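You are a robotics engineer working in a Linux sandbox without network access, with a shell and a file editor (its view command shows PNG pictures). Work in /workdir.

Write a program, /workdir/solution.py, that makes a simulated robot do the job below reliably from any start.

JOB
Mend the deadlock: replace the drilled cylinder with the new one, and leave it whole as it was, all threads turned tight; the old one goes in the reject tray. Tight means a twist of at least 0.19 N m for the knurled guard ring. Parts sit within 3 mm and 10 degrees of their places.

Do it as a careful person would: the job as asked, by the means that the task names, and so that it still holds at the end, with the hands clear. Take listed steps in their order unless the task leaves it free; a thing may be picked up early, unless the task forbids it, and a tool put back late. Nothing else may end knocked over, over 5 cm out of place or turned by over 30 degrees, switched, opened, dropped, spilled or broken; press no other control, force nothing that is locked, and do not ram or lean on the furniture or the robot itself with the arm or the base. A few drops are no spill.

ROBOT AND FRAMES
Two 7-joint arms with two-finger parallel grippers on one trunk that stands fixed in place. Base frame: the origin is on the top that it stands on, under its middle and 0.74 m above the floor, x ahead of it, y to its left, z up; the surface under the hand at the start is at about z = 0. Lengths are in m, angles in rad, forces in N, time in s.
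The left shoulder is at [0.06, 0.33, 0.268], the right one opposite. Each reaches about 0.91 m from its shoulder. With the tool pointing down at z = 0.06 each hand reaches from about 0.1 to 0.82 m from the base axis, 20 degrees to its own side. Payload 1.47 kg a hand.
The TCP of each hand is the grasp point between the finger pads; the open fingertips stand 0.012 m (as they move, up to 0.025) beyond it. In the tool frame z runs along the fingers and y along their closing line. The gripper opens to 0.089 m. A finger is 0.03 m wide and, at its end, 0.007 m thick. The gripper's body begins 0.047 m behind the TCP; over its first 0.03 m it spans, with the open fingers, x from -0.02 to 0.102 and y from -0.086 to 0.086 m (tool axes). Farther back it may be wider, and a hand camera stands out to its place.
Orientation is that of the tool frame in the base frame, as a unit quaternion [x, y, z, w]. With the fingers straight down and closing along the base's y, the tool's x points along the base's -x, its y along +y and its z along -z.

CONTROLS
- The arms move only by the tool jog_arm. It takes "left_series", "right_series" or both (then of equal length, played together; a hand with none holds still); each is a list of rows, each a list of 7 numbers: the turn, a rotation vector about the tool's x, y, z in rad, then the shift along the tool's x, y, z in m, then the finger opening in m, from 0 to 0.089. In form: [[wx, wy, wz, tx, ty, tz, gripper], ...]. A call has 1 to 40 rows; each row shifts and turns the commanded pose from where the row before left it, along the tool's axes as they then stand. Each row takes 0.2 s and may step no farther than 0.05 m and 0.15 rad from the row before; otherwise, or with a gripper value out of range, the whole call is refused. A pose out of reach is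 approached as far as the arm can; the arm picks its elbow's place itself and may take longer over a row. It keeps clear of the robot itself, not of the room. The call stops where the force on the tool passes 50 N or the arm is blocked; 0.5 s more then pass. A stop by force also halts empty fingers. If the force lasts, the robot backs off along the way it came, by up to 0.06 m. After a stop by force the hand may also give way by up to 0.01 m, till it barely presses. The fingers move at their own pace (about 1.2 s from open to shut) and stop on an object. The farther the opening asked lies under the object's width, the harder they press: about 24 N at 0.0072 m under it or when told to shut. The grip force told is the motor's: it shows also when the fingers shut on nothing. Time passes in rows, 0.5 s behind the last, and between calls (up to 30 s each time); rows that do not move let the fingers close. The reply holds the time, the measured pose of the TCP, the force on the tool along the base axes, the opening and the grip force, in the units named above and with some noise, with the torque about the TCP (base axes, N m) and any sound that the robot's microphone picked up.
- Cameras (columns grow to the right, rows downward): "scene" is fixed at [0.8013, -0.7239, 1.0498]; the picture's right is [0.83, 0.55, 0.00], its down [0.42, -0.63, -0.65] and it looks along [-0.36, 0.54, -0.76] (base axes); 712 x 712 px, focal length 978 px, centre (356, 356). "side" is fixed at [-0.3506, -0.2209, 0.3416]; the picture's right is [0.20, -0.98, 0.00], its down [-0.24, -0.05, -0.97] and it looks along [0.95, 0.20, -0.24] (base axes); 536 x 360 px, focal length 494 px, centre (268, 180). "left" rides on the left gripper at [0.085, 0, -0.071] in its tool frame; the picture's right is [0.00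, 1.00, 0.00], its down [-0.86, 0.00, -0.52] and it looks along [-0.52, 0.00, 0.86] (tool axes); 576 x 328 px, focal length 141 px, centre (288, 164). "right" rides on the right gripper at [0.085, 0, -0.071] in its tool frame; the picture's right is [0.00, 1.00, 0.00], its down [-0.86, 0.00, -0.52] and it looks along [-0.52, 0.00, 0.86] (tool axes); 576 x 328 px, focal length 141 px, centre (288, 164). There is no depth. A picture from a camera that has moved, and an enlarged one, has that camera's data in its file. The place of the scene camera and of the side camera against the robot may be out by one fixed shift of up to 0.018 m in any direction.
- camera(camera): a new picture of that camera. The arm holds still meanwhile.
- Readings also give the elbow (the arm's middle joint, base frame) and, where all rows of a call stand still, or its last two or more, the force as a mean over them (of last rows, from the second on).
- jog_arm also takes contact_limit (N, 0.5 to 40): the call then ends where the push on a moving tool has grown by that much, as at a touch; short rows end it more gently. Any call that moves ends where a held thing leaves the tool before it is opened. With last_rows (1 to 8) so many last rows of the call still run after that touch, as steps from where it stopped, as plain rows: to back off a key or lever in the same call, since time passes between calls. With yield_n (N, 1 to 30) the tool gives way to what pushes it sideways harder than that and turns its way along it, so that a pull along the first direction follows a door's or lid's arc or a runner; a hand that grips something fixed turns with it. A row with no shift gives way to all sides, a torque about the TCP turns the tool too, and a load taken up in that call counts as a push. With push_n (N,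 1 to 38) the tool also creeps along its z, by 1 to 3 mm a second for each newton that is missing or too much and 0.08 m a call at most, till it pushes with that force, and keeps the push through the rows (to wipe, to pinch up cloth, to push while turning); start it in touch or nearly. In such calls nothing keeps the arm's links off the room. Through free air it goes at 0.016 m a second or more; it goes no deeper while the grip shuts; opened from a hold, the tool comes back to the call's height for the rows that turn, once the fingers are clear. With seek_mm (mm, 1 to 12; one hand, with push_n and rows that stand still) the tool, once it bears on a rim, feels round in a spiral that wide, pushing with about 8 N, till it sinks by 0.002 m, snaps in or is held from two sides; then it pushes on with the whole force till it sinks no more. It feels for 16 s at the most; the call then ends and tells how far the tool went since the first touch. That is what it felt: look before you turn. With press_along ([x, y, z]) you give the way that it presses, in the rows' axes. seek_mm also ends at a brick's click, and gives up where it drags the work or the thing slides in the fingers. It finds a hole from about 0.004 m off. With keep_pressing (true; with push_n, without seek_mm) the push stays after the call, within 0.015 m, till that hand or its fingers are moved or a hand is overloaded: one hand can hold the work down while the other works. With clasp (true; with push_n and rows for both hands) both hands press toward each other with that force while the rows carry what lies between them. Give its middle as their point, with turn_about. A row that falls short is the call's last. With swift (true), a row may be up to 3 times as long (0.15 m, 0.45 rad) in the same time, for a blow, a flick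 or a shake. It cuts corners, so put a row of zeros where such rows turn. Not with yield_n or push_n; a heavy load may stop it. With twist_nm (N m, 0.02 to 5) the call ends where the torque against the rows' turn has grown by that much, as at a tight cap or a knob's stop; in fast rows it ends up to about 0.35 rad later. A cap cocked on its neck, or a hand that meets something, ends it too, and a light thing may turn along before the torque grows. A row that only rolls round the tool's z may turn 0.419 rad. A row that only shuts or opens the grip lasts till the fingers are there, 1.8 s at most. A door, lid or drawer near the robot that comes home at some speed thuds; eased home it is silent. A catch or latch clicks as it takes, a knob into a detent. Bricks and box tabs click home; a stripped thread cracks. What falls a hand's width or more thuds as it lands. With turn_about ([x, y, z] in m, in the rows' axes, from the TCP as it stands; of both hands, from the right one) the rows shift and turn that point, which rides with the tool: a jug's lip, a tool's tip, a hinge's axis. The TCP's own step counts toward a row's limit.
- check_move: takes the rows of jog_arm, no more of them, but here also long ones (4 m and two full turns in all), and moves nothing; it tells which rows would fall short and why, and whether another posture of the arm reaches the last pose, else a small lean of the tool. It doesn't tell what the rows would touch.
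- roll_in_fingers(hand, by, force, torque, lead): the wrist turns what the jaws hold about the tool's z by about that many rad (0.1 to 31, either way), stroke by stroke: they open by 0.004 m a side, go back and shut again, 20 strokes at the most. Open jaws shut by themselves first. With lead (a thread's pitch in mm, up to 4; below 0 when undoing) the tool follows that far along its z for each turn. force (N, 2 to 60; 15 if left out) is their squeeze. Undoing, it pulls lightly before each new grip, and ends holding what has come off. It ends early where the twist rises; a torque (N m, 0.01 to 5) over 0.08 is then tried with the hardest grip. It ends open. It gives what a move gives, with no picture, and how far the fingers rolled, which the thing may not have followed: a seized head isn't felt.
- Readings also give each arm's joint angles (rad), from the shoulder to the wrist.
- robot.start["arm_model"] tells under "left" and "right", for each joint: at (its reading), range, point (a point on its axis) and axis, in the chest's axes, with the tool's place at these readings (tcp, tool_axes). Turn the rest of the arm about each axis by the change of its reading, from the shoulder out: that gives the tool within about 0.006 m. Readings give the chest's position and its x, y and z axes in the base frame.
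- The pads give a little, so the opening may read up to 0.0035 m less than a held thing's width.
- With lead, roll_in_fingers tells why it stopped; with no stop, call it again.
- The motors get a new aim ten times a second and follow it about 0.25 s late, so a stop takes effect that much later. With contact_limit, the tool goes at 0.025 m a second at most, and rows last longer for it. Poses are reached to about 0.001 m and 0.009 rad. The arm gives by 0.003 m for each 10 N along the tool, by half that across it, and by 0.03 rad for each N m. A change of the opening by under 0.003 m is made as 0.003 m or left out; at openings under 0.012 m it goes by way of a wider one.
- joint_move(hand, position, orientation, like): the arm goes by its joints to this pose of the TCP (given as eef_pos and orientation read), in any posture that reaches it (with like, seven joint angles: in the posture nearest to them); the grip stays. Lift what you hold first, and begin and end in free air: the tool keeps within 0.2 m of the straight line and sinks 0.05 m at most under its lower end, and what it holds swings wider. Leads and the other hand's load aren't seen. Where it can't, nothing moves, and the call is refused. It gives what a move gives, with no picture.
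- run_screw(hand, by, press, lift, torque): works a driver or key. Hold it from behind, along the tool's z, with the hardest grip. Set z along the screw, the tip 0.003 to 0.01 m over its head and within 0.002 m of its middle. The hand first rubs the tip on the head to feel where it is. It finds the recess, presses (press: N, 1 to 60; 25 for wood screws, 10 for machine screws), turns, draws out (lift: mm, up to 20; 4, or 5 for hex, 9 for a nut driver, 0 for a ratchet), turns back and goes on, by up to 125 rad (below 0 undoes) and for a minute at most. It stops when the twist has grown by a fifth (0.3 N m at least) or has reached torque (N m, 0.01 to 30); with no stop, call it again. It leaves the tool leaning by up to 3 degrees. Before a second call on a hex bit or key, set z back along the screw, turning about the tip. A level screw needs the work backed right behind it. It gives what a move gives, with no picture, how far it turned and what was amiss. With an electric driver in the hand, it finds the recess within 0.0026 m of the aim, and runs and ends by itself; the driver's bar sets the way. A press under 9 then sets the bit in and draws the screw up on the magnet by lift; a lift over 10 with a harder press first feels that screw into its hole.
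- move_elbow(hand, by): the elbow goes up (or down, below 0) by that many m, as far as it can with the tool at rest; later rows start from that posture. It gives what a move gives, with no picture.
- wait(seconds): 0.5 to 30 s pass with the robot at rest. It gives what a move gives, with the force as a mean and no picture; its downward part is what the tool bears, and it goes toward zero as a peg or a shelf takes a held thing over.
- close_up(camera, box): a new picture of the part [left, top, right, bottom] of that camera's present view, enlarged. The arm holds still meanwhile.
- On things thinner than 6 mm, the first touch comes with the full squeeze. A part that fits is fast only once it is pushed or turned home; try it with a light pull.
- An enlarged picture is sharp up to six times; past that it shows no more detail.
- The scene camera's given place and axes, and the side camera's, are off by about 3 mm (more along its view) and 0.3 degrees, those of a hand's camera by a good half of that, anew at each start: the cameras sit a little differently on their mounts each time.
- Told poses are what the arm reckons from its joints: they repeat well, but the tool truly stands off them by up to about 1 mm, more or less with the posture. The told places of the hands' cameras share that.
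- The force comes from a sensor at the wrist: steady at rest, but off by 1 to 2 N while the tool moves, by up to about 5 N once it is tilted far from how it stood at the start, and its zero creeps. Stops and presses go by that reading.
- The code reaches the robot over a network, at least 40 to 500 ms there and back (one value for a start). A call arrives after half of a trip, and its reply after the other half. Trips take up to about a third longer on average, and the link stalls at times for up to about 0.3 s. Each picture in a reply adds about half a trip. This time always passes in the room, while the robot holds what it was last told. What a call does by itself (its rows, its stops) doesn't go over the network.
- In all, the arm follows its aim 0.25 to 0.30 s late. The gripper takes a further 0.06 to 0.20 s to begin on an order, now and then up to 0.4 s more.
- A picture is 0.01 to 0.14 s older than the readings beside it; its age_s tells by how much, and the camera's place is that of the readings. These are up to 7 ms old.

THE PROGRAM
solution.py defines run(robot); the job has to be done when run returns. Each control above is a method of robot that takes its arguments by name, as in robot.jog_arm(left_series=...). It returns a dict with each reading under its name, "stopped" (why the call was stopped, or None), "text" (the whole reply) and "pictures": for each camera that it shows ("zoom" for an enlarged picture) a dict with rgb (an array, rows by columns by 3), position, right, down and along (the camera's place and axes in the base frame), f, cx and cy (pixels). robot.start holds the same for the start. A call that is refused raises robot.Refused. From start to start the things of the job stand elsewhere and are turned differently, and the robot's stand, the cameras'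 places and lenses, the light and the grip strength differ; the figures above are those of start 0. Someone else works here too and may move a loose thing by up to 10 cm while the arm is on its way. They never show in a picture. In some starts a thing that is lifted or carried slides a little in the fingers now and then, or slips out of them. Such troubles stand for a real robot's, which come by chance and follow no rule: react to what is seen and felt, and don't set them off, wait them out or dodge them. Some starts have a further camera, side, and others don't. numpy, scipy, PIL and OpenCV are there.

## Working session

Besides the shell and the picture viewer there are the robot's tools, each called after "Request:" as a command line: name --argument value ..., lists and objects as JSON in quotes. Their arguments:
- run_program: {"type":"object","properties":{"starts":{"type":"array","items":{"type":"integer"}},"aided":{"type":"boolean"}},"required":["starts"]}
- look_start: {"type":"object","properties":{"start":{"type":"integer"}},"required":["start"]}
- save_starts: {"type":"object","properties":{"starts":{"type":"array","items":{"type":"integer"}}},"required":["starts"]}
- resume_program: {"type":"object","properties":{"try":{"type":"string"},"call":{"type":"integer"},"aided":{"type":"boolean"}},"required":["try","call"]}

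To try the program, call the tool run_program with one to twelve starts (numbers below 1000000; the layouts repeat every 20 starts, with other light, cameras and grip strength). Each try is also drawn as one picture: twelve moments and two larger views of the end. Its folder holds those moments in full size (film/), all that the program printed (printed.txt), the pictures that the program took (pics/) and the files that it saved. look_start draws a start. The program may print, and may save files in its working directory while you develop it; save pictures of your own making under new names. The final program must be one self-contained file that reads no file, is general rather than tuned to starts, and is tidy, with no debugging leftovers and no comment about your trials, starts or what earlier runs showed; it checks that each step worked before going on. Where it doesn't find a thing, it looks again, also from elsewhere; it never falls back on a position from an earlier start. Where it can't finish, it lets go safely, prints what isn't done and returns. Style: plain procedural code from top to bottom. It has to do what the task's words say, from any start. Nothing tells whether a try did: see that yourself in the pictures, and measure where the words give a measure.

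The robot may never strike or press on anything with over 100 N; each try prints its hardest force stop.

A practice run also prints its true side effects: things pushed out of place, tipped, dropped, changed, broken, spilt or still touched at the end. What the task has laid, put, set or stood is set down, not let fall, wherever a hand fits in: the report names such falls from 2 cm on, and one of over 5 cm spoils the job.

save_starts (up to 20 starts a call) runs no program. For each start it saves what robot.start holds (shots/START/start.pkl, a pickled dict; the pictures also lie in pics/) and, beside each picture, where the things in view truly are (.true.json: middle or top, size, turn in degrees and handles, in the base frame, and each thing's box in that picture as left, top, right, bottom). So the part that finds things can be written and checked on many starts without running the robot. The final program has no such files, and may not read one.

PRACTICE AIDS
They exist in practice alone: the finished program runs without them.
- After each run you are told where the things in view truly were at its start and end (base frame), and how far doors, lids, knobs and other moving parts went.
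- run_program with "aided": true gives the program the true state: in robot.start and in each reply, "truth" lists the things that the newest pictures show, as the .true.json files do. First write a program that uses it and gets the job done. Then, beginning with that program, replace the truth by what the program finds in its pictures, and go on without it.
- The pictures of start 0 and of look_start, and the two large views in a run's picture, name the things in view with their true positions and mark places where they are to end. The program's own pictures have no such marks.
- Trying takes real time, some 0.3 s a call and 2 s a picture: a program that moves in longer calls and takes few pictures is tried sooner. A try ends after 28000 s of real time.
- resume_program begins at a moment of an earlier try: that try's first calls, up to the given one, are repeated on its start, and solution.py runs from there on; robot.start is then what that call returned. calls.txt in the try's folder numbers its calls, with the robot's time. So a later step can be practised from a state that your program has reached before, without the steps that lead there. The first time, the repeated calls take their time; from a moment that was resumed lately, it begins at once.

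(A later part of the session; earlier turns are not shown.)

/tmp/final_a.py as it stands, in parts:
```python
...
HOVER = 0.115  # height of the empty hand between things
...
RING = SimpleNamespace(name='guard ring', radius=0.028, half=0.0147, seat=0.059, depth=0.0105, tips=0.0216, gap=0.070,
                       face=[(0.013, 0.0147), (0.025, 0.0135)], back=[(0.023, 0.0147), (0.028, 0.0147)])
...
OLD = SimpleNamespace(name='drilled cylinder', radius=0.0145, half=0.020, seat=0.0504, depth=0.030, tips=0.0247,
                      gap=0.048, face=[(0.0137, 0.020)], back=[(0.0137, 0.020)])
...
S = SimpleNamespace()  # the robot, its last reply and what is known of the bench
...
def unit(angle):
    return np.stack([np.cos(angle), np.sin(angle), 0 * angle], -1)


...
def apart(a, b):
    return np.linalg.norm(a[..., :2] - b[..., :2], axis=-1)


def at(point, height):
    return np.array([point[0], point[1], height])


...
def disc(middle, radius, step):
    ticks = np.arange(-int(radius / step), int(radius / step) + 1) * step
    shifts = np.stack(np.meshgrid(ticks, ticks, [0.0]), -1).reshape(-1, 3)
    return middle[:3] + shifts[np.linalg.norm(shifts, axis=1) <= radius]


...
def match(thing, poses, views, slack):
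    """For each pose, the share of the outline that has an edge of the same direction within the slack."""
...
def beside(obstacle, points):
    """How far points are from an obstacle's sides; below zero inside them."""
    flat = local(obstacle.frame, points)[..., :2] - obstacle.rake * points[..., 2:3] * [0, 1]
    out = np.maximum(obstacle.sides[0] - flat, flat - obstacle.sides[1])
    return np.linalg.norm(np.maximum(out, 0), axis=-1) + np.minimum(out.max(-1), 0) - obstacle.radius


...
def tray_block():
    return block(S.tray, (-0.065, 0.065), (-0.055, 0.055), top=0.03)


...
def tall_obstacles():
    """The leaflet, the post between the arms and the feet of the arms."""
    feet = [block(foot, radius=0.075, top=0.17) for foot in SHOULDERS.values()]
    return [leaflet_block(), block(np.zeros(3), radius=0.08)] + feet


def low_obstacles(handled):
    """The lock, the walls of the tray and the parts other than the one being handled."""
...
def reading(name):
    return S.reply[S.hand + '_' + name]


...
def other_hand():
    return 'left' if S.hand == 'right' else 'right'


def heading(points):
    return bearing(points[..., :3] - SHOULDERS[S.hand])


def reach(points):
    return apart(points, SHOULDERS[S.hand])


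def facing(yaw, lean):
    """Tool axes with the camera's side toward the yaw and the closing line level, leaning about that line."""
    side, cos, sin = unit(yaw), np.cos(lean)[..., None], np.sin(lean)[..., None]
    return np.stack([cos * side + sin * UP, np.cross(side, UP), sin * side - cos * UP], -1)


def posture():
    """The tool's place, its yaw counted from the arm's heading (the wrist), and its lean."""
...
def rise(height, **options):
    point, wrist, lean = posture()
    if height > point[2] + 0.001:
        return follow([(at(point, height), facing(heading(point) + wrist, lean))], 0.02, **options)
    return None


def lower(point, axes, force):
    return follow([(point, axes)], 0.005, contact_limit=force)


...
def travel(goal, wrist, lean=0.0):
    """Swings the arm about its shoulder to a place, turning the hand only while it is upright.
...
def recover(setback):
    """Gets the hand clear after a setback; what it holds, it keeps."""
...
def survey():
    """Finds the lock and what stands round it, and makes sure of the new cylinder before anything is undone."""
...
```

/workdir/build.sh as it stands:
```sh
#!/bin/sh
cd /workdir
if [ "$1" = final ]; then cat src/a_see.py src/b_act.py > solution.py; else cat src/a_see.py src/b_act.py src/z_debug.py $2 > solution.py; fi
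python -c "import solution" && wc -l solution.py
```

Request:
resume_program --try "019_start57" --call 75 --aided true

```text
start 57: the program ran to its end; ended at 157 s after 0 calls; force stops 0; side effects: door drilled is still touched; picture: runs/022_start57/film.png
truly, at the start (base frame, m): new cylinder middle [0.194, -0.009, 0.02], turned 96.0 degrees; knurled guard ring middle [0.25, 0.15, 0.059], turned -90.0 degrees; drilled cylinder middle [0.248, 0.15, 0.05], turned -90.0 degrees; door scrap top [0.245, 0.35, 0.004], turned -90.0 degrees; leaflet middle [0.548, 0.266, 0.133], turned -108.0 degrees; reject tray middle [0.245, 0.35, 0.015], turned -90.0 degrees
truly, at the end (base frame, m): new cylinder middle [0.194, -0.009, 0.02], turned 96.0 degrees; hardened steel collar middle [0.25, -0.075, 0.008], turned -110.0 degrees; knurled guard ring middle [0.375, 0.298, 0.015], turned -42.0 degrees; drilled cylinder middle [0.263, 0.332, 0.066], turned -141.0 degrees; door scrap top [0.245, 0.35, 0.004], turned -90.0 degrees; reject tray middle [0.245, 0.35, 0.015], turned -90.0 degrees; leaflet middle [0.548, 0.266, 0.133], turned -108.0 degrees
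```

```bash
cd /workdir; ls runs | tail -4; for r in 021 022; do echo "== $r"; cut -c1-400 runs/${r}_start57/log.txt; done
```

```text
020_start52
020_start57
021_start57
022_start57
== 021
q [-1.595, 0.831, 2.286, 2.862, -0.702, 1.03, 2.744] el [0.0949, 0.5241, 0.491] [0.2493, 0.1516, 0.1186] (array([0.2, 0.2, 0.1]), np.float64(2.2020710802858274), np.float64(-0.0016747607848182266))
time_s: 153.0
left_eef_pos: [0.2493, 0.1516, 0.1186]
left_orientation: [0.75, 0.662, -0.002, -0.001]
left_ft_force: [0.0, -0.2, -2.0]
left_wrist_torque: [0.03, -0.01, 0.0]
left_grip_width: 0.029
left_gripper_force: 28.1
left_joint angles: [-1.595, 0.831, 2.286, 2.862, -0.702, 1.03, 2.744]
left_elbow: [0.0949, 0.5241, 0.491]
right_eef_pos: [0.5055, -0.1025, 0.3593]
right_orientation: [0.178, 0.984, 0.0, 0.001]
right_ft_force: [0.0, -0.4, -0.1]
right_wrist_torque: [0.04, 0.0, 0.01]
right_grip_width: 0.0889
right_gripper_force: 0.1
right_joint angles: [0.543, 0.082, -0.073, 1.567, 0.003, 1.491, -2.316]
right_elbow: [0.1271, -0.294, 0.556]
left joints allow a turn about the tool's z of: [6.283, -0.698]
chest position: [-0.0001, -0.0, 0.268]
chest axes: [[1.0, 0.0, 0.0], [0.0, 1.0, 0.0], [0.0, 0.0, 1.0]]
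== 022
q [-1.967, 1.902, 1.936, 2.936, -1.237, 1.972, 1.529] el [-0.0041, 0.6101, 0.19] [0.2655, 0.3318, 0.0968] (array([0.3, 0.3, 0.1]), np.float64(0.5379276564427293), np.float64(-0.04120309870888864))
time_s: 157.4
left_eef_pos: [0.2655, 0.3318, 0.0968]
left_orientation: [0.963, 0.27, -0.02, 0.005]
left_ft_force: [0.2, 0.1, -1.9]
left_wrist_torque: [-0.02, 0.03, 0.0]
left_grip_width: 0.029
left_gripper_force: 28.1
left_joint angles: [-1.967, 1.902, 1.936, 2.936, -1.237, 1.972, 1.529]
left_elbow: [-0.0041, 0.6101, 0.19]
left hand out of reach, approached as far as the arm can: row 13 (row 13: the arm would meet the robot's body; short by 0.014 m and 0.07 rad)
right_eef_pos: [0.5055, -0.1025, 0.3593]
right_orientation: [0.178, 0.984, 0.0, 0.001]
right_ft_force: [-0.2, -0.4, 0.1]
right_wrist_torque: [0.05, -0.03, 0.0]
right_grip_width: 0.0889
right_gripper_force: 0.1
right_joint angles: [0.543, 0.082, -0.073, 1.567, 0.003, 1.491, -2.316]
right_elbow: [0.1271, -0.294, 0.556]
left joints allow a turn about the tool's z of: [4.538, 0.0]
chest position: [-0.0001, -0.0, 0.268]
chest axes: [[1.0, 0.0, 0.0], [0.0, 1.0, 0.0], [0.0, 0.0, 1.0]]
```

```bash
cd /workdir; grep -c move_elbow runs/01[2-9]*/calls.txt | grep -v ':0' ; cat > dev/elb.py <<'E'
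import re,sys,numpy as np
for run in sys.argv[1:]:
    out=[]
    for l in open(f'/workdir/runs/{run}/log.txt'):
        m=re.match(r'\s*([\d.]+)\s+jog (\w) (\d+).*?\[([^\]]*)\] F.* q \[([^\]]*)\] el \[([^\]]*)\]',l)
        if 'move_elbow' in l: out.append('^'); continue
        if re.match(r'\s*[\d.]+ (BRING|SCREW)',l): out.append('\n'+l.strip()+':')
        if not m: continue
        p=np.array(m[4].split(),float); e=np.array(m[6].split(),float); sh=np.array([60,330 if m[2]=='l' else -330,0])
        u=(p-sh)[:2]; u/=np.linalg.norm(u); d=(e-sh)[:2]
        out.append('%s%d/%d'%(m[2],(u[0]*d[1]-u[1]*d[0])/10,e[2]/10))
    print(run,' '.join(out))
E
python3 dev/elb.py 020_start57 020_start52
cat > /tmp/sc1.py <<'E'
_VERBOSE = True
def _scenario(robot):
    vars(S).update(robot=robot, reply=robot.start, hand='left', gap=0.014, held=None, camera_error=np.zeros(3), lock=np.r_[0.25, 0.15, 0, unit(-np.pi / 2)], tray=np.r_[0.245, 0.35, 0, unit(-np.pi / 2)], leaflet=None, where={}, turn={}, taken=[], vacant=[], balked=[])
    S.held, S.hold = OLD, np.array([0, 0, 0.03, 0, 0, -1.0])
    for by in (0.15, 0.15):
        S.reply = robot.move_elbow(hand='left', by=by)
        print(S.reply['text'])
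    travel(np.array([0.2608, 0.3453, 0.05]), 0.0, -0.05)
    S.reply = robot.move_elbow(hand='left', by=0.15)
    print(S.reply['text'])
    travel(np.array([0.25, 0.15, 0.05]), 2.2, 0.0)
    S.reply = robot.move_elbow(hand='left', by=0.15)
    print(S.reply['text'])
_run = _scenario
E
./build.sh dev /tmp/sc1.py
```

```text
runs/014_start20/calls.txt:1
runs/014_start21/calls.txt:4
runs/014_start23/calls.txt:2
runs/014_start31/calls.txt:8
runs/014_start34/calls.txt:9
runs/014_start37/calls.txt:8
runs/015_start22/calls.txt:2
runs/015_start30/calls.txt:1
runs/015_start32/calls.txt:1
runs/015_start34/calls.txt:1
runs/015_start38/calls.txt:2
runs/016_start34/calls.txt:1
runs/016_start38/calls.txt:2
runs/017_start52/calls.txt:1
runs/019_start57/calls.txt:13
runs/019_start58/calls.txt:1
020_start57 r0/55 r0/55 l-11/50 l0/52 l11/50 l8/53 l1/54 l-5/53 l-5/53 l-2/56 l-1/56 l-1/56 
46.7 BRING guard ring bench: l0/54 l0/54 l0/55 l0/55 l-12/52 l-12/52 l-12/52 l0/55 l0/55 l0/55 l-12/52 l-12/52 l-12/52 l1/55 l1/55 l1/55 l-12/52 l-12/52 l-12/52 l1/55 l1/55 l1/55 l-12/52 l-12/52 l-13/51 l-4/56 l0/56 l0/56 l-7/55 l-7/55 
114.2 BRING collar bench: l-13/51 l-13/51 l-11/53 l-11/53 l-13/51 l9/53 l10/51 l10/51 l6/54 r0/55 l6/54 
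136.1 BRING drilled cylinder tray: l-13/50 l-13/51 l-11/52 l-11/52 l-13/50 l-1/50 l-1/53 l-1/53 l-1/49 l-1/51 
158.2 BRING new cylinder lock: l-2/56 l-2/56 l0/55 l0/55 l-2/56 l-10/52 l-11/52 l-10/52 l-10/52 l-9/53 l-9/53 l-10/52 l-10/52 
188.1 BRING collar lock: l4/55 l4/55 l8/52 l8/52 l6/53 l-11/51 l-11/52 l-10/53 l-10/53 l-11/51 l-11/51 
210.1 BRING guard ring lock: l-5/55 l-5/55 l0/56 l0/56 l-4/56 l-11/51 l-11/52 l-9/53 l-9/53 l-9/53 l-11/51 l-11/51 
239.1 SCREW_DOWN: l-12/51 l-10/53 l-10/53 l2/55 l2/55 l-10/53 l-10/53 l-10/53 l2/55 l2/55 l-10/53 l-10/53 l-10/53 l2/55 l2/55 l-10/53 l-10/53 l-10/53 l0/55 l0/55 l-10/53 l-10/53 l-10/53 l-10/53 l-9/53 l-9/53 l-9/54 l-9/54 l-9/54 l-9/54 l-9/54 l-9/54 l-9/54 l-11/52 l-10/52 l-10/52 l-12/49
020_start52 l-12/46 l4/47 l21/42 l21/40 l10/47 l0/49 l-3/53 
37.2 BRING guard ring bench: l1/49 l22/38 l22/40 l22/40 l3/51 l3/51 l3/51 l22/40 l22/40 l22/40 l3/51 l3/51 l3/51 l22/40 l22/40 l22/40 l3/51 l3/51 l3/51 l22/40 l22/40 l22/40 l3/51 l3/51 l4/48 l0/56 l0/56 l0/56 l0/55 r0/52 r0/51 l0/55 
108.9 BRING collar bench: l4/48 l4/49 l4/51 l4/51 l4/48 l1/56 l0/56 l0/56 l1/56 r0/51 l1/56 
129.4 BRING drilled cylinder tray: l6/48 l6/48 l5/51 l5/50 l6/48 l10/49 l8/52 l8/52 l10/48 l10/48 
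150.8 BRING new cylinder lock: l-1/54 l-1/54 l-1/56 l-1/56 l-1/54 l22/39 ^ l21/38 l21/39 l21/41 l21/41 l21/39 ^ l3/49 
182.6 BRING collar lock: l0/56 l0/56 l0/55 l0/55 l0/56 l0/49 l0/49 l0/51 l0/51 l0/49 l0/49 
204.4 BRING guard ring lock: l-2/55 l-2/55 l0/56 l0/56 l-1/56 l0/49 l0/49 l0/51 l0/52 l0/52 l0/49 l0/49 
232.0 SCREW_DOWN: l-16/44 l-8/50 l-8/50 l8/50 l8/50 l-9/50 l-9/50 l-9/50 l8/50 l8/50 l-8/50 l-8/50 l-8/50 l8/50 l8/50 l-8/50 l-8/50 l-8/50 l5/51 l5/51 l-8/50 l-8/50 l-8/50 l-8/50 l-8/50 l-8/50 l-7/50 l-7/50 l-7/50 l-7/50 l-7/51 l-7/50 l-7/51 l-7/51 l-7/51 l-8/48 l-8/48 l-8/48 l-10/45
1274 solution.py
```

Request:
resume_program --try "019_start57" --call 74 --aided true

```text
start 57: the program ran to its end; ended at 168 s after 7 calls; force stops 0; side effects: door drilled is still touched; picture: runs/023_start57/film.png
truly, at the start (base frame, m): new cylinder middle [0.194, -0.009, 0.02], turned 96.0 degrees; knurled guard ring middle [0.25, 0.15, 0.059], turned -90.0 degrees; drilled cylinder middle [0.248, 0.15, 0.05], turned -90.0 degrees; door scrap top [0.245, 0.35, 0.004], turned -90.0 degrees; leaflet middle [0.548, 0.266, 0.133], turned -108.0 degrees; reject tray middle [0.245, 0.35, 0.015], turned -90.0 degrees
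truly, at the end (base frame, m): new cylinder middle [0.194, -0.009, 0.02], turned 96.0 degrees; hardened steel collar middle [0.25, -0.075, 0.008], turned -110.0 degrees; knurled guard ring middle [0.375, 0.298, 0.015], turned -42.0 degrees; drilled cylinder middle [0.248, 0.149, 0.089], turned -91.0 degrees; door scrap top [0.245, 0.35, 0.004], turned -90.0 degrees; reject tray middle [0.245, 0.35, 0.015], turned -90.0 degrees; leaflet middle [0.548, 0.266, 0.133], turned -108.0 degrees
```

```bash
cd /workdir; grep -v -E "^(right|chest|left_(ft|wrist|grip|ori))" runs/023_start57/log.txt | cut -c1-330; sed -n 1,40p runs/020_start52/log.txt | cut -c1-240
```

```text
 154.4   move_elbow {'hand': 'left', 'by': 0.15} [-0.0061, 0.434, 0.539] None
time_s: 154.4
left_eef_pos: [0.2492, 0.1515, 0.1181]
left_joint angles: [-2.213, 0.6, 2.951, 2.908, -0.15, 0.833, 2.318]
left_elbow: [-0.0061, 0.434, 0.539]
left hand out of reach, approached as far as the arm can: row 1
 155.4   move_elbow {'hand': 'left', 'by': 0.15} [-0.006, 0.4351, 0.539] None
time_s: 155.4
left_eef_pos: [0.2494, 0.1513, 0.1185]
left_joint angles: [-2.211, 0.602, 2.948, 2.906, -0.152, 0.833, 2.32]
left_elbow: [-0.006, 0.4351, 0.539]
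left hand out of reach, approached as far as the arm can: row 1
 160.3  jog l 16  [261.2 345.6  96.3] F [0.0, 0.2, -1.6] Tz 0.0 w 0.029 28.0 q [-2.039, 1.833, 1.946, 2.939, -1.211, 1.929, 0.988] el [-26.  609.1 211.1] 
 161.2   move_elbow {'hand': 'left', 'by': 0.15} [-0.026, 0.6091, 0.2111] None
time_s: 161.2
left_eef_pos: [0.2615, 0.3454, 0.0964]
left_joint angles: [-2.039, 1.831, 1.948, 2.939, -1.211, 1.929, 0.99]
left_elbow: [-0.026, 0.6091, 0.2111]
left hand out of reach, approached as far as the arm can: row 1
 162.1   move_elbow {'hand': 'left', 'by': 0.15} [-0.026, 0.6091, 0.2111] None
 165.9  jog l 16  [249.6 149.9 119.8] F [0.3, 0.2, -1.6] Tz 0.0 w 0.029 27.5 q [-1.3, 1.162, 2.054, 2.812, -0.984, 1.326, 2.978] el [174. 567. 407.] 
 167.7   move_elbow {'hand': 'left', 'by': 0.15} [-0.008, 0.431, 0.5401] None
time_s: 167.7
left_eef_pos: [0.2498, 0.1502, 0.1195]
left_joint angles: [-2.239, 0.595, 2.976, 2.899, -0.115, 0.836, 2.279]
left_elbow: [-0.008, 0.431, 0.5401]
   0.0 LOOK_AROUND [242.7 242.    0. ] 0.33
   8.2  jog l 11  [241.7 231.9 299.3] F [0.2, 0.4, 0.2] Tz 0.01 w 0.0888 0.1 q [0.002, -1.038, 0.286, 2.559, 0.243, 1.599, 1.763] el [-167.1  316.   460. ] 
  12.1  jog l 15  [243.7 232.4 299.8] F [0.2, 0.3, 0.6] Tz 0.0 w 0.0888 0.0 q [0.686, -0.976, -0.12, 2.559, -0.096, 1.559, 0.126] el [-100.9  469.8  475. ] 
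  15.9  jog l 15  [242.9 231.6 299.6] F [-0.2, 0.6, 0.3] Tz 0.0 w 0.0888 0.1 q [1.386, -1.173, -0.473, 2.532, -0.436, 1.717, -1.47] el [ 37.1 582.1 425.1] 
  15.9   fit find_lock lock s=0.63 [249.7 248.6   0. ] dir -90.0 tilt 90.0  n=13923 1.7s
  15.9   fit find_leaflet leaflet s=0.45 [412.1 263.7   0. ] dir -69.5 tilt 90.0 ERR [ -87.9  -34.3 -133. ] yaw -70.0 tilt 0 n=18417 0.7s
  15.9   fit spot_tray reject tray s=0.48 [245.2 446.1   0. ] dir 91.0 tilt 90.0 ERR [  0.2  -3.9 -15. ] yaw -90.0 tilt 0 n=13376 1.2s
  15.9   fit spot_part new cylinder s=0.56 [118.2  72.8  15.7] dir -162.3 tilt 3.0 ERR [-0.3 -3.9 -4.3] yaw 102.0 tilt 0 n=131 4.4s
  26.2  jog l 6  [248.1 248.7 110. ] F [0.3, 0.1, 0.8] Tz 0.0 w 0.0888 0.0 q [1.169, -1.206, -0.885, 3.016, -0.853, 1.29, -1.438] el [ -5.  587.1 404. ] 
  26.2   fit calibrate guard ring s=0.68 [249.5 249.3  60.4] dir 0.0 tilt 0.0 ERR [-0.5 -0.7  1.4] yaw -90.0 tilt 0 n=137 0.2s
  30.4  jog l 16  [250.9 249.  110.3] F [-0.3, 0.4, 0.4] Tz 0.01 w 0.0888 0.1 q [0.817, -0.949, -0.517, 3.051, -0.489, 1.031, 0.367] el [-66. 502. 476.] 
  30.4   fit calibrate guard ring s=0.67 [251.1 247.8  60.6] dir 0.0 tilt 0.0 ERR [ 1.1 -2.2  1.6] yaw -90.0 tilt 0 n=137 0.1s
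  34.4  jog l 15  [249.3 248.5 109.5] F [-0.2, 0.4, 0.2] Tz 0.0 w 0.0888 0.1 q [0.442, -0.88, -0.051, 3.079, -0.044, 0.944, 2.128] el [-112.9  414.1  495. ] 
  34.4   fit calibrate guard ring s=0.60 [251.6 250.3  60.4] dir 0.0 tilt 0.0 ERR [1.6 0.3 1.4] yaw -90.0 tilt 0 n=137 0.2s
  34.4    calibrate [250.8 249.1   0. ] -90.01 cam [-0.9 -1.   1.5] tint 0.16
  34.4    plan_grip [120.4  74.8  45.6] wrist 2.09 lean -0.10 cost 0
  37.2  jog l 7  [119.9  74.1 114.8] F [0.0, 0.5, 0.5] Tz 0.01 w 0.0888 0.0 q [1.157, -0.618, 0.155, 2.941, 0.241, 0.784, 1.869] el [  1. 443. 537.] 
  37.2   fit glance new cylinder s=0.70 [118.7  74.9  20.9] dir 0.0 tilt 0.0 ERR [ 0.2 -1.8  0.9] yaw 102.0 tilt 0 n=489 0.3s
  37.2    colour new cylinder 0.40 True
  37.2   fit keyway_turn keyway s=0.71 [118.4  74.3  40. ] dir 105.4 tilt 90.0 ERR [-0.2 -2.4 20. ] yaw 102.0 tilt 0 n=79 0.1s
  37.2 BRING guard ring bench
  37.2    plan_grip [250.8 249.1  77.1] wrist 2.10 lean 0.00 cost 0
  39.9  jog l 7  [251.2 250.1 113.6] F [0.2, 0.4, 0.6] Tz 0.0 w 0.0888 0.0 q [0.436, -0.88, -0.061, 3.065, -0.049, 0.96, 2.121] el [-113.   414.   494.9] 
  39.9   fit glance guard ring s=0.68 [250.7 249.1  59.3] dir 0.0 tilt 0.0 ERR [ 0.7 -0.9  0.3] yaw -90.0 tilt 0 n=503 0.2s
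  39.9 PICK guard ring bench
  43.4  jog l 12  [251.2 249.9 113.8] F [0.0, 0.1, 0.1] Tz 0.01 w 0.072 0.1 q [1.227, -1.276, -0.937, 2.99, -0.897, 1.367, -1.698] el [  9.2 599.9 383. ] 
  45.9  jog l 9 {'contact_limit': 8} [250.6 248.8  73.4] F [0.2, 0.0, 0.4] Tz 0.01 w 0.072 0.2 q [1.23, -1.171, -1.101, 3.044, -1.068, 1.223, -1.656] el [ 17.  591.  403.9] 
  47.3  jog l 1  [250.4 249.3  73.2] F [-0.3, 3.0, -0.1] Tz 0.03 w 0.0557 28.1 q [1.23, -1.171, -1.1, 3.044, -1.068, 1.225, -1.656] el [ 17.  591.  403.9] 
  52.8  jog l 24  [251.  249.4  74.2] F [-0.6, 1.6, 4.2] Tz -0.04 w 0.0552 27.6 q [0.546, -0.744, -0.227, 3.128, -0.223, 0.759, 2.555] el [-71.  424.1 517.9] 
  53.8  jog l 1 {'contact_limit': 8} [250.7 249.8  74.4] F [0.3, 3.2, 2.0] Tz -0.01 w 0.0552 27.6 q [0.545, -0.745, -0.225, 3.128, -0.222, 0.761, 2.553] el [-72.2 424.  518. ] stopped in row 1 (left hand): the force on the tool changed by a
  55.1  jog l 1  [250.9 248.8  74.6] F [0.4, 0.1, 0.3] Tz 0.0 w 0.072 0.1 q [0.55, -0.744, -0.225, 3.128, -0.222, 0.759, 2.55] el [-70.8 424.  517.9] 
  58.3  jog l 13  [251.1 248.8  74.5] F [0.6, 0.2, 0.1] Tz 0.0 w 0.072 0.1 q [1.225, -1.166, -1.087, 3.044, -1.058, 1.218, -1.672] el [ 15.9 590.  406.1] 
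  59.2  jog l 1 {'contact_limit': 8} [251.  249.   73.3] F [-0.1, 0.3, 0.4] Tz 0.0 w 0.072 0.1 q [1.211, -1.169, -1.096, 3.049, -1.065, 1.21, -1.672] el [ 12.1 590.2 403.9] 
  60.6  jog l 1  [250.8 249.7  73.3] F [-0.8, 2.6, 1.0] Tz 0.01 w 0.0552 27.9 q [1.21, -1.169, -1.094, 3.049, -1.063, 1.213, -1.672] el [ 12.1 590.  405. ] 
  66.1  jog l 24  [250.6 250.4  74.5] F [-0.1, 5.9, 5.5] Tz -0.04 w 0.0547 28.4 q [0.539, -0.749, -0.216, 3.131, -0.22, 0.761, 2.546] el [-73.  423.  518.1] 
  67.2  jog l 1 {'contact_limit': 8} [250.6 250.4  74.5] F [0.5, -0.3, 0.7] Tz 0.02 w 0.0547 28.3 q [0.538, -0.749, -0.215, 3.131, -0.216, 0.759, 2.548] el [-72.9 422.1 518.1] stopped in row 1 (left hand): the force on the tool changed by a
  68.4  jog l 1  [250.6 249.1  74.4] F [0.3, 0.2, 0.5] Tz 0.01 w 0.0715 0.1 q [0.541, -0.747, -0.213, 3.129, -0.215, 0.757, 2.55] el [-72.9 423.  518.2] 
  71.7  jog l 13  [250.8 249.2  74.6] F [0.1, 0.2, 0.4] Tz 0.01 w 0.0715 0.1 q [1.206, -1.178, -1.091, 3.049, -1.059, 1.216, -1.688] el [ 10.1 591.  403. ] 
  72.5  jog l 1 {'contact_limit': 8} [250.7 249.6  73.2] F [0.1, 0.1, 0.7] Tz 0.0 w 0.0715 0.0 q [1.216, -1.162, -1.091, 3.047, -1.061, 1.213, -1.676] el [ 14. 589. 407.] 
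  74.0  jog l 1  [250.5 249.6  73. ] F [0.3, 0.3, 0.4] Tz 0.0 w 0.056 27.6 q [1.216, -1.164, -1.091, 3.049, -1.061, 1.211, -1.676] el [ 13.9 588.9 406. ] 
```

```bash
cd /workdir; cat > dev/x_elb.py <<'E'


def _scenario(robot):
    vars(S).update(robot=robot, reply=robot.start, hand='left', gap=0.089, held=None, camera_error=np.zeros(3), lock=None, tray=None, leaflet=None, where={}, turn={}, taken=[], vacant=[], balked=[])
    rng = np.random.default_rng(int(abs(robot.start['right_eef_pos'][1]) * 1e4))
    survey()
    def show(tag):
        p, w, l = posture()
        print('Q %6.1f %s head %.2f r %.2f z %.2f w %.2f l %.2f' % (S.reply['time_s'], tag, heading(p), reach(p), p[2], w, l), 'q', reading('joint angles'), 'el %.2f' % reading('elbow')[2])
    places = disc(S.lock, 0.27, 0.025)
    free = np.min([beside(t, places) for t in low_obstacles(RING) + tall_obstacles() + [tray_block()]], 0)
    idle = np.array(S.reply[other_hand() + '_eef_pos'])
    places = places[(free > 0.07) & (reach(places) > 0.3) & (reach(places) < 0.54) & (apart(places, idle) > 0.22)]
    w = 2.2
    for n in range(70):
        if rng.random() < 0.35: w = rng.choice([-2.2, 2.2, 2.2, -2.2, rng.uniform(-2.2, 2.2)])
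        try:
            if n % 2: travel(at(S.lock, HOVER), w); show('lock ')
            elif rng.random() < 0.15: travel(at(S.tray, 0.1) + 0.015 * unit(heading(S.tray)), rng.uniform(-0.4, 0.4), -0.05); show('tray ')
            else:
                p = at(places[rng.integers(len(places))], HOVER)
                travel(p, w); show('bench')
                lower(at(p, 0.06), facing(heading(p) + w, 0.0), 5); rise(HOVER); show('  dip')
        except Setback as s:
            show('FAIL')
            recover(s)
_run = _scenario
E
./build.sh dev dev/x_elb.py
```

```text
1287 solution.py
```

Request:
run_program --starts '[57,52,42,48]' --aided true

```text
start 57: the program ran to its end; ended at 395 s after 155 calls; force stops 0; side effects: none; picture: runs/024_start57/film.png
truly, at the start (base frame, m): new cylinder middle [0.194, -0.009, 0.02], turned 96.0 degrees; knurled guard ring middle [0.25, 0.15, 0.059], turned -90.0 degrees; drilled cylinder middle [0.248, 0.15, 0.05], turned -90.0 degrees; door scrap top [0.245, 0.35, 0.004], turned -90.0 degrees; leaflet middle [0.548, 0.266, 0.133], turned -108.0 degrees; reject tray middle [0.245, 0.35, 0.015], turned -90.0 degrees
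truly, at the end (base frame, m): new cylinder middle [0.194, -0.009, 0.02], turned 96.0 degrees; knurled guard ring middle [0.25, 0.15, 0.059], turned -90.0 degrees; drilled cylinder middle [0.248, 0.15, 0.05], turned -90.0 degrees; door scrap top [0.245, 0.35, 0.004], turned -90.0 degrees; reject tray middle [0.245, 0.35, 0.015], turned -90.0 degrees; leaflet middle [0.548, 0.266, 0.133], turned -108.0 degrees

start 52: the program ran to its end; ended at 377 s after 145 calls; force stops 0; side effects: none; picture: runs/024_start52/film.png
truly, at the start (base frame, m): new cylinder middle [0.12, 0.077, 0.02], turned 102.0 degrees; knurled guard ring middle [0.25, 0.25, 0.059], turned -90.0 degrees; drilled cylinder middle [0.249, 0.25, 0.05], turned -90.0 degrees; door scrap top [0.245, 0.45, 0.004], turned -90.0 degrees; leaflet middle [0.5, 0.298, 0.133], turned -70.0 degrees; reject tray middle [0.245, 0.45, 0.015], turned -90.0 degrees
truly, at the end (base frame, m): new cylinder middle [0.12, 0.077, 0.02], turned 102.0 degrees; knurled guard ring middle [0.25, 0.25, 0.059], turned -90.0 degrees; drilled cylinder middle [0.249, 0.25, 0.05], turned -90.0 degrees; door scrap top [0.245, 0.45, 0.004], turned -90.0 degrees; reject tray middle [0.245, 0.45, 0.015], turned -90.0 degrees; leaflet middle [0.5, 0.298, 0.133], turned -70.0 degrees

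start 42: the program ran to its end; ended at 433 s after 147 calls; force stops 0; side effects: none; picture: runs/024_start42/film.png
truly, at the start (base frame, m): new cylinder middle [0.36, -0.333, 0.02], turned -19.0 degrees; knurled guard ring middle [0.283, -0.212, 0.059], turned -45.0 degrees; drilled cylinder middle [0.282, -0.213, 0.05], turned -45.0 degrees; door scrap top [0.138, -0.074, 0.004], turned -45.0 degrees; leaflet middle [0.453, -0.082, 0.133], turned -48.0 degrees; reject tray middle [0.138, -0.074, 0.015], turned -45.0 degrees
truly, at the end (base frame, m): new cylinder middle [0.36, -0.333, 0.02], turned -19.0 degrees; knurled guard ring middle [0.283, -0.212, 0.059], turned -45.0 degrees; drilled cylinder middle [0.282, -0.213, 0.05], turned -45.0 degrees; door scrap top [0.138, -0.074, 0.004], turned -45.0 degrees; leaflet middle [0.453, -0.082, 0.133], turned -48.0 degrees; reject tray middle [0.138, -0.074, 0.015], turned -45.0 degrees

start 48: the program ran to its end; ended at 393 s after 149 calls; force stops 0; side effects: none; picture: runs/024_start48/film.png
truly, at the start (base frame, m): new cylinder middle [0.432, -0.526, 0.02], turned -61.0 degrees; knurled guard ring middle [0.354, -0.283, 0.059], turned -45.0 degrees; drilled cylinder middle [0.353, -0.284, 0.05], turned -45.0 degrees; door scrap top [0.209, -0.145, 0.004], turned -45.0 degrees; leaflet middle [0.568, -0.174, 0.133], turned -62.0 degrees; reject tray middle [0.209, -0.145, 0.015], turned -45.0 degrees
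truly, at the end (base frame, m): new cylinder middle [0.432, -0.526, 0.02], turned -61.0 degrees; knurled guard ring middle [0.354, -0.283, 0.059], turned -45.0 degrees; drilled cylinder middle [0.353, -0.284, 0.05], turned -45.0 degrees; door scrap top [0.209, -0.145, 0.004], turned -45.0 degrees; reject tray middle [0.209, -0.145, 0.015], turned -45.0 degrees; leaflet middle [0.568, -0.174, 0.133], turned -62.0 degrees
```

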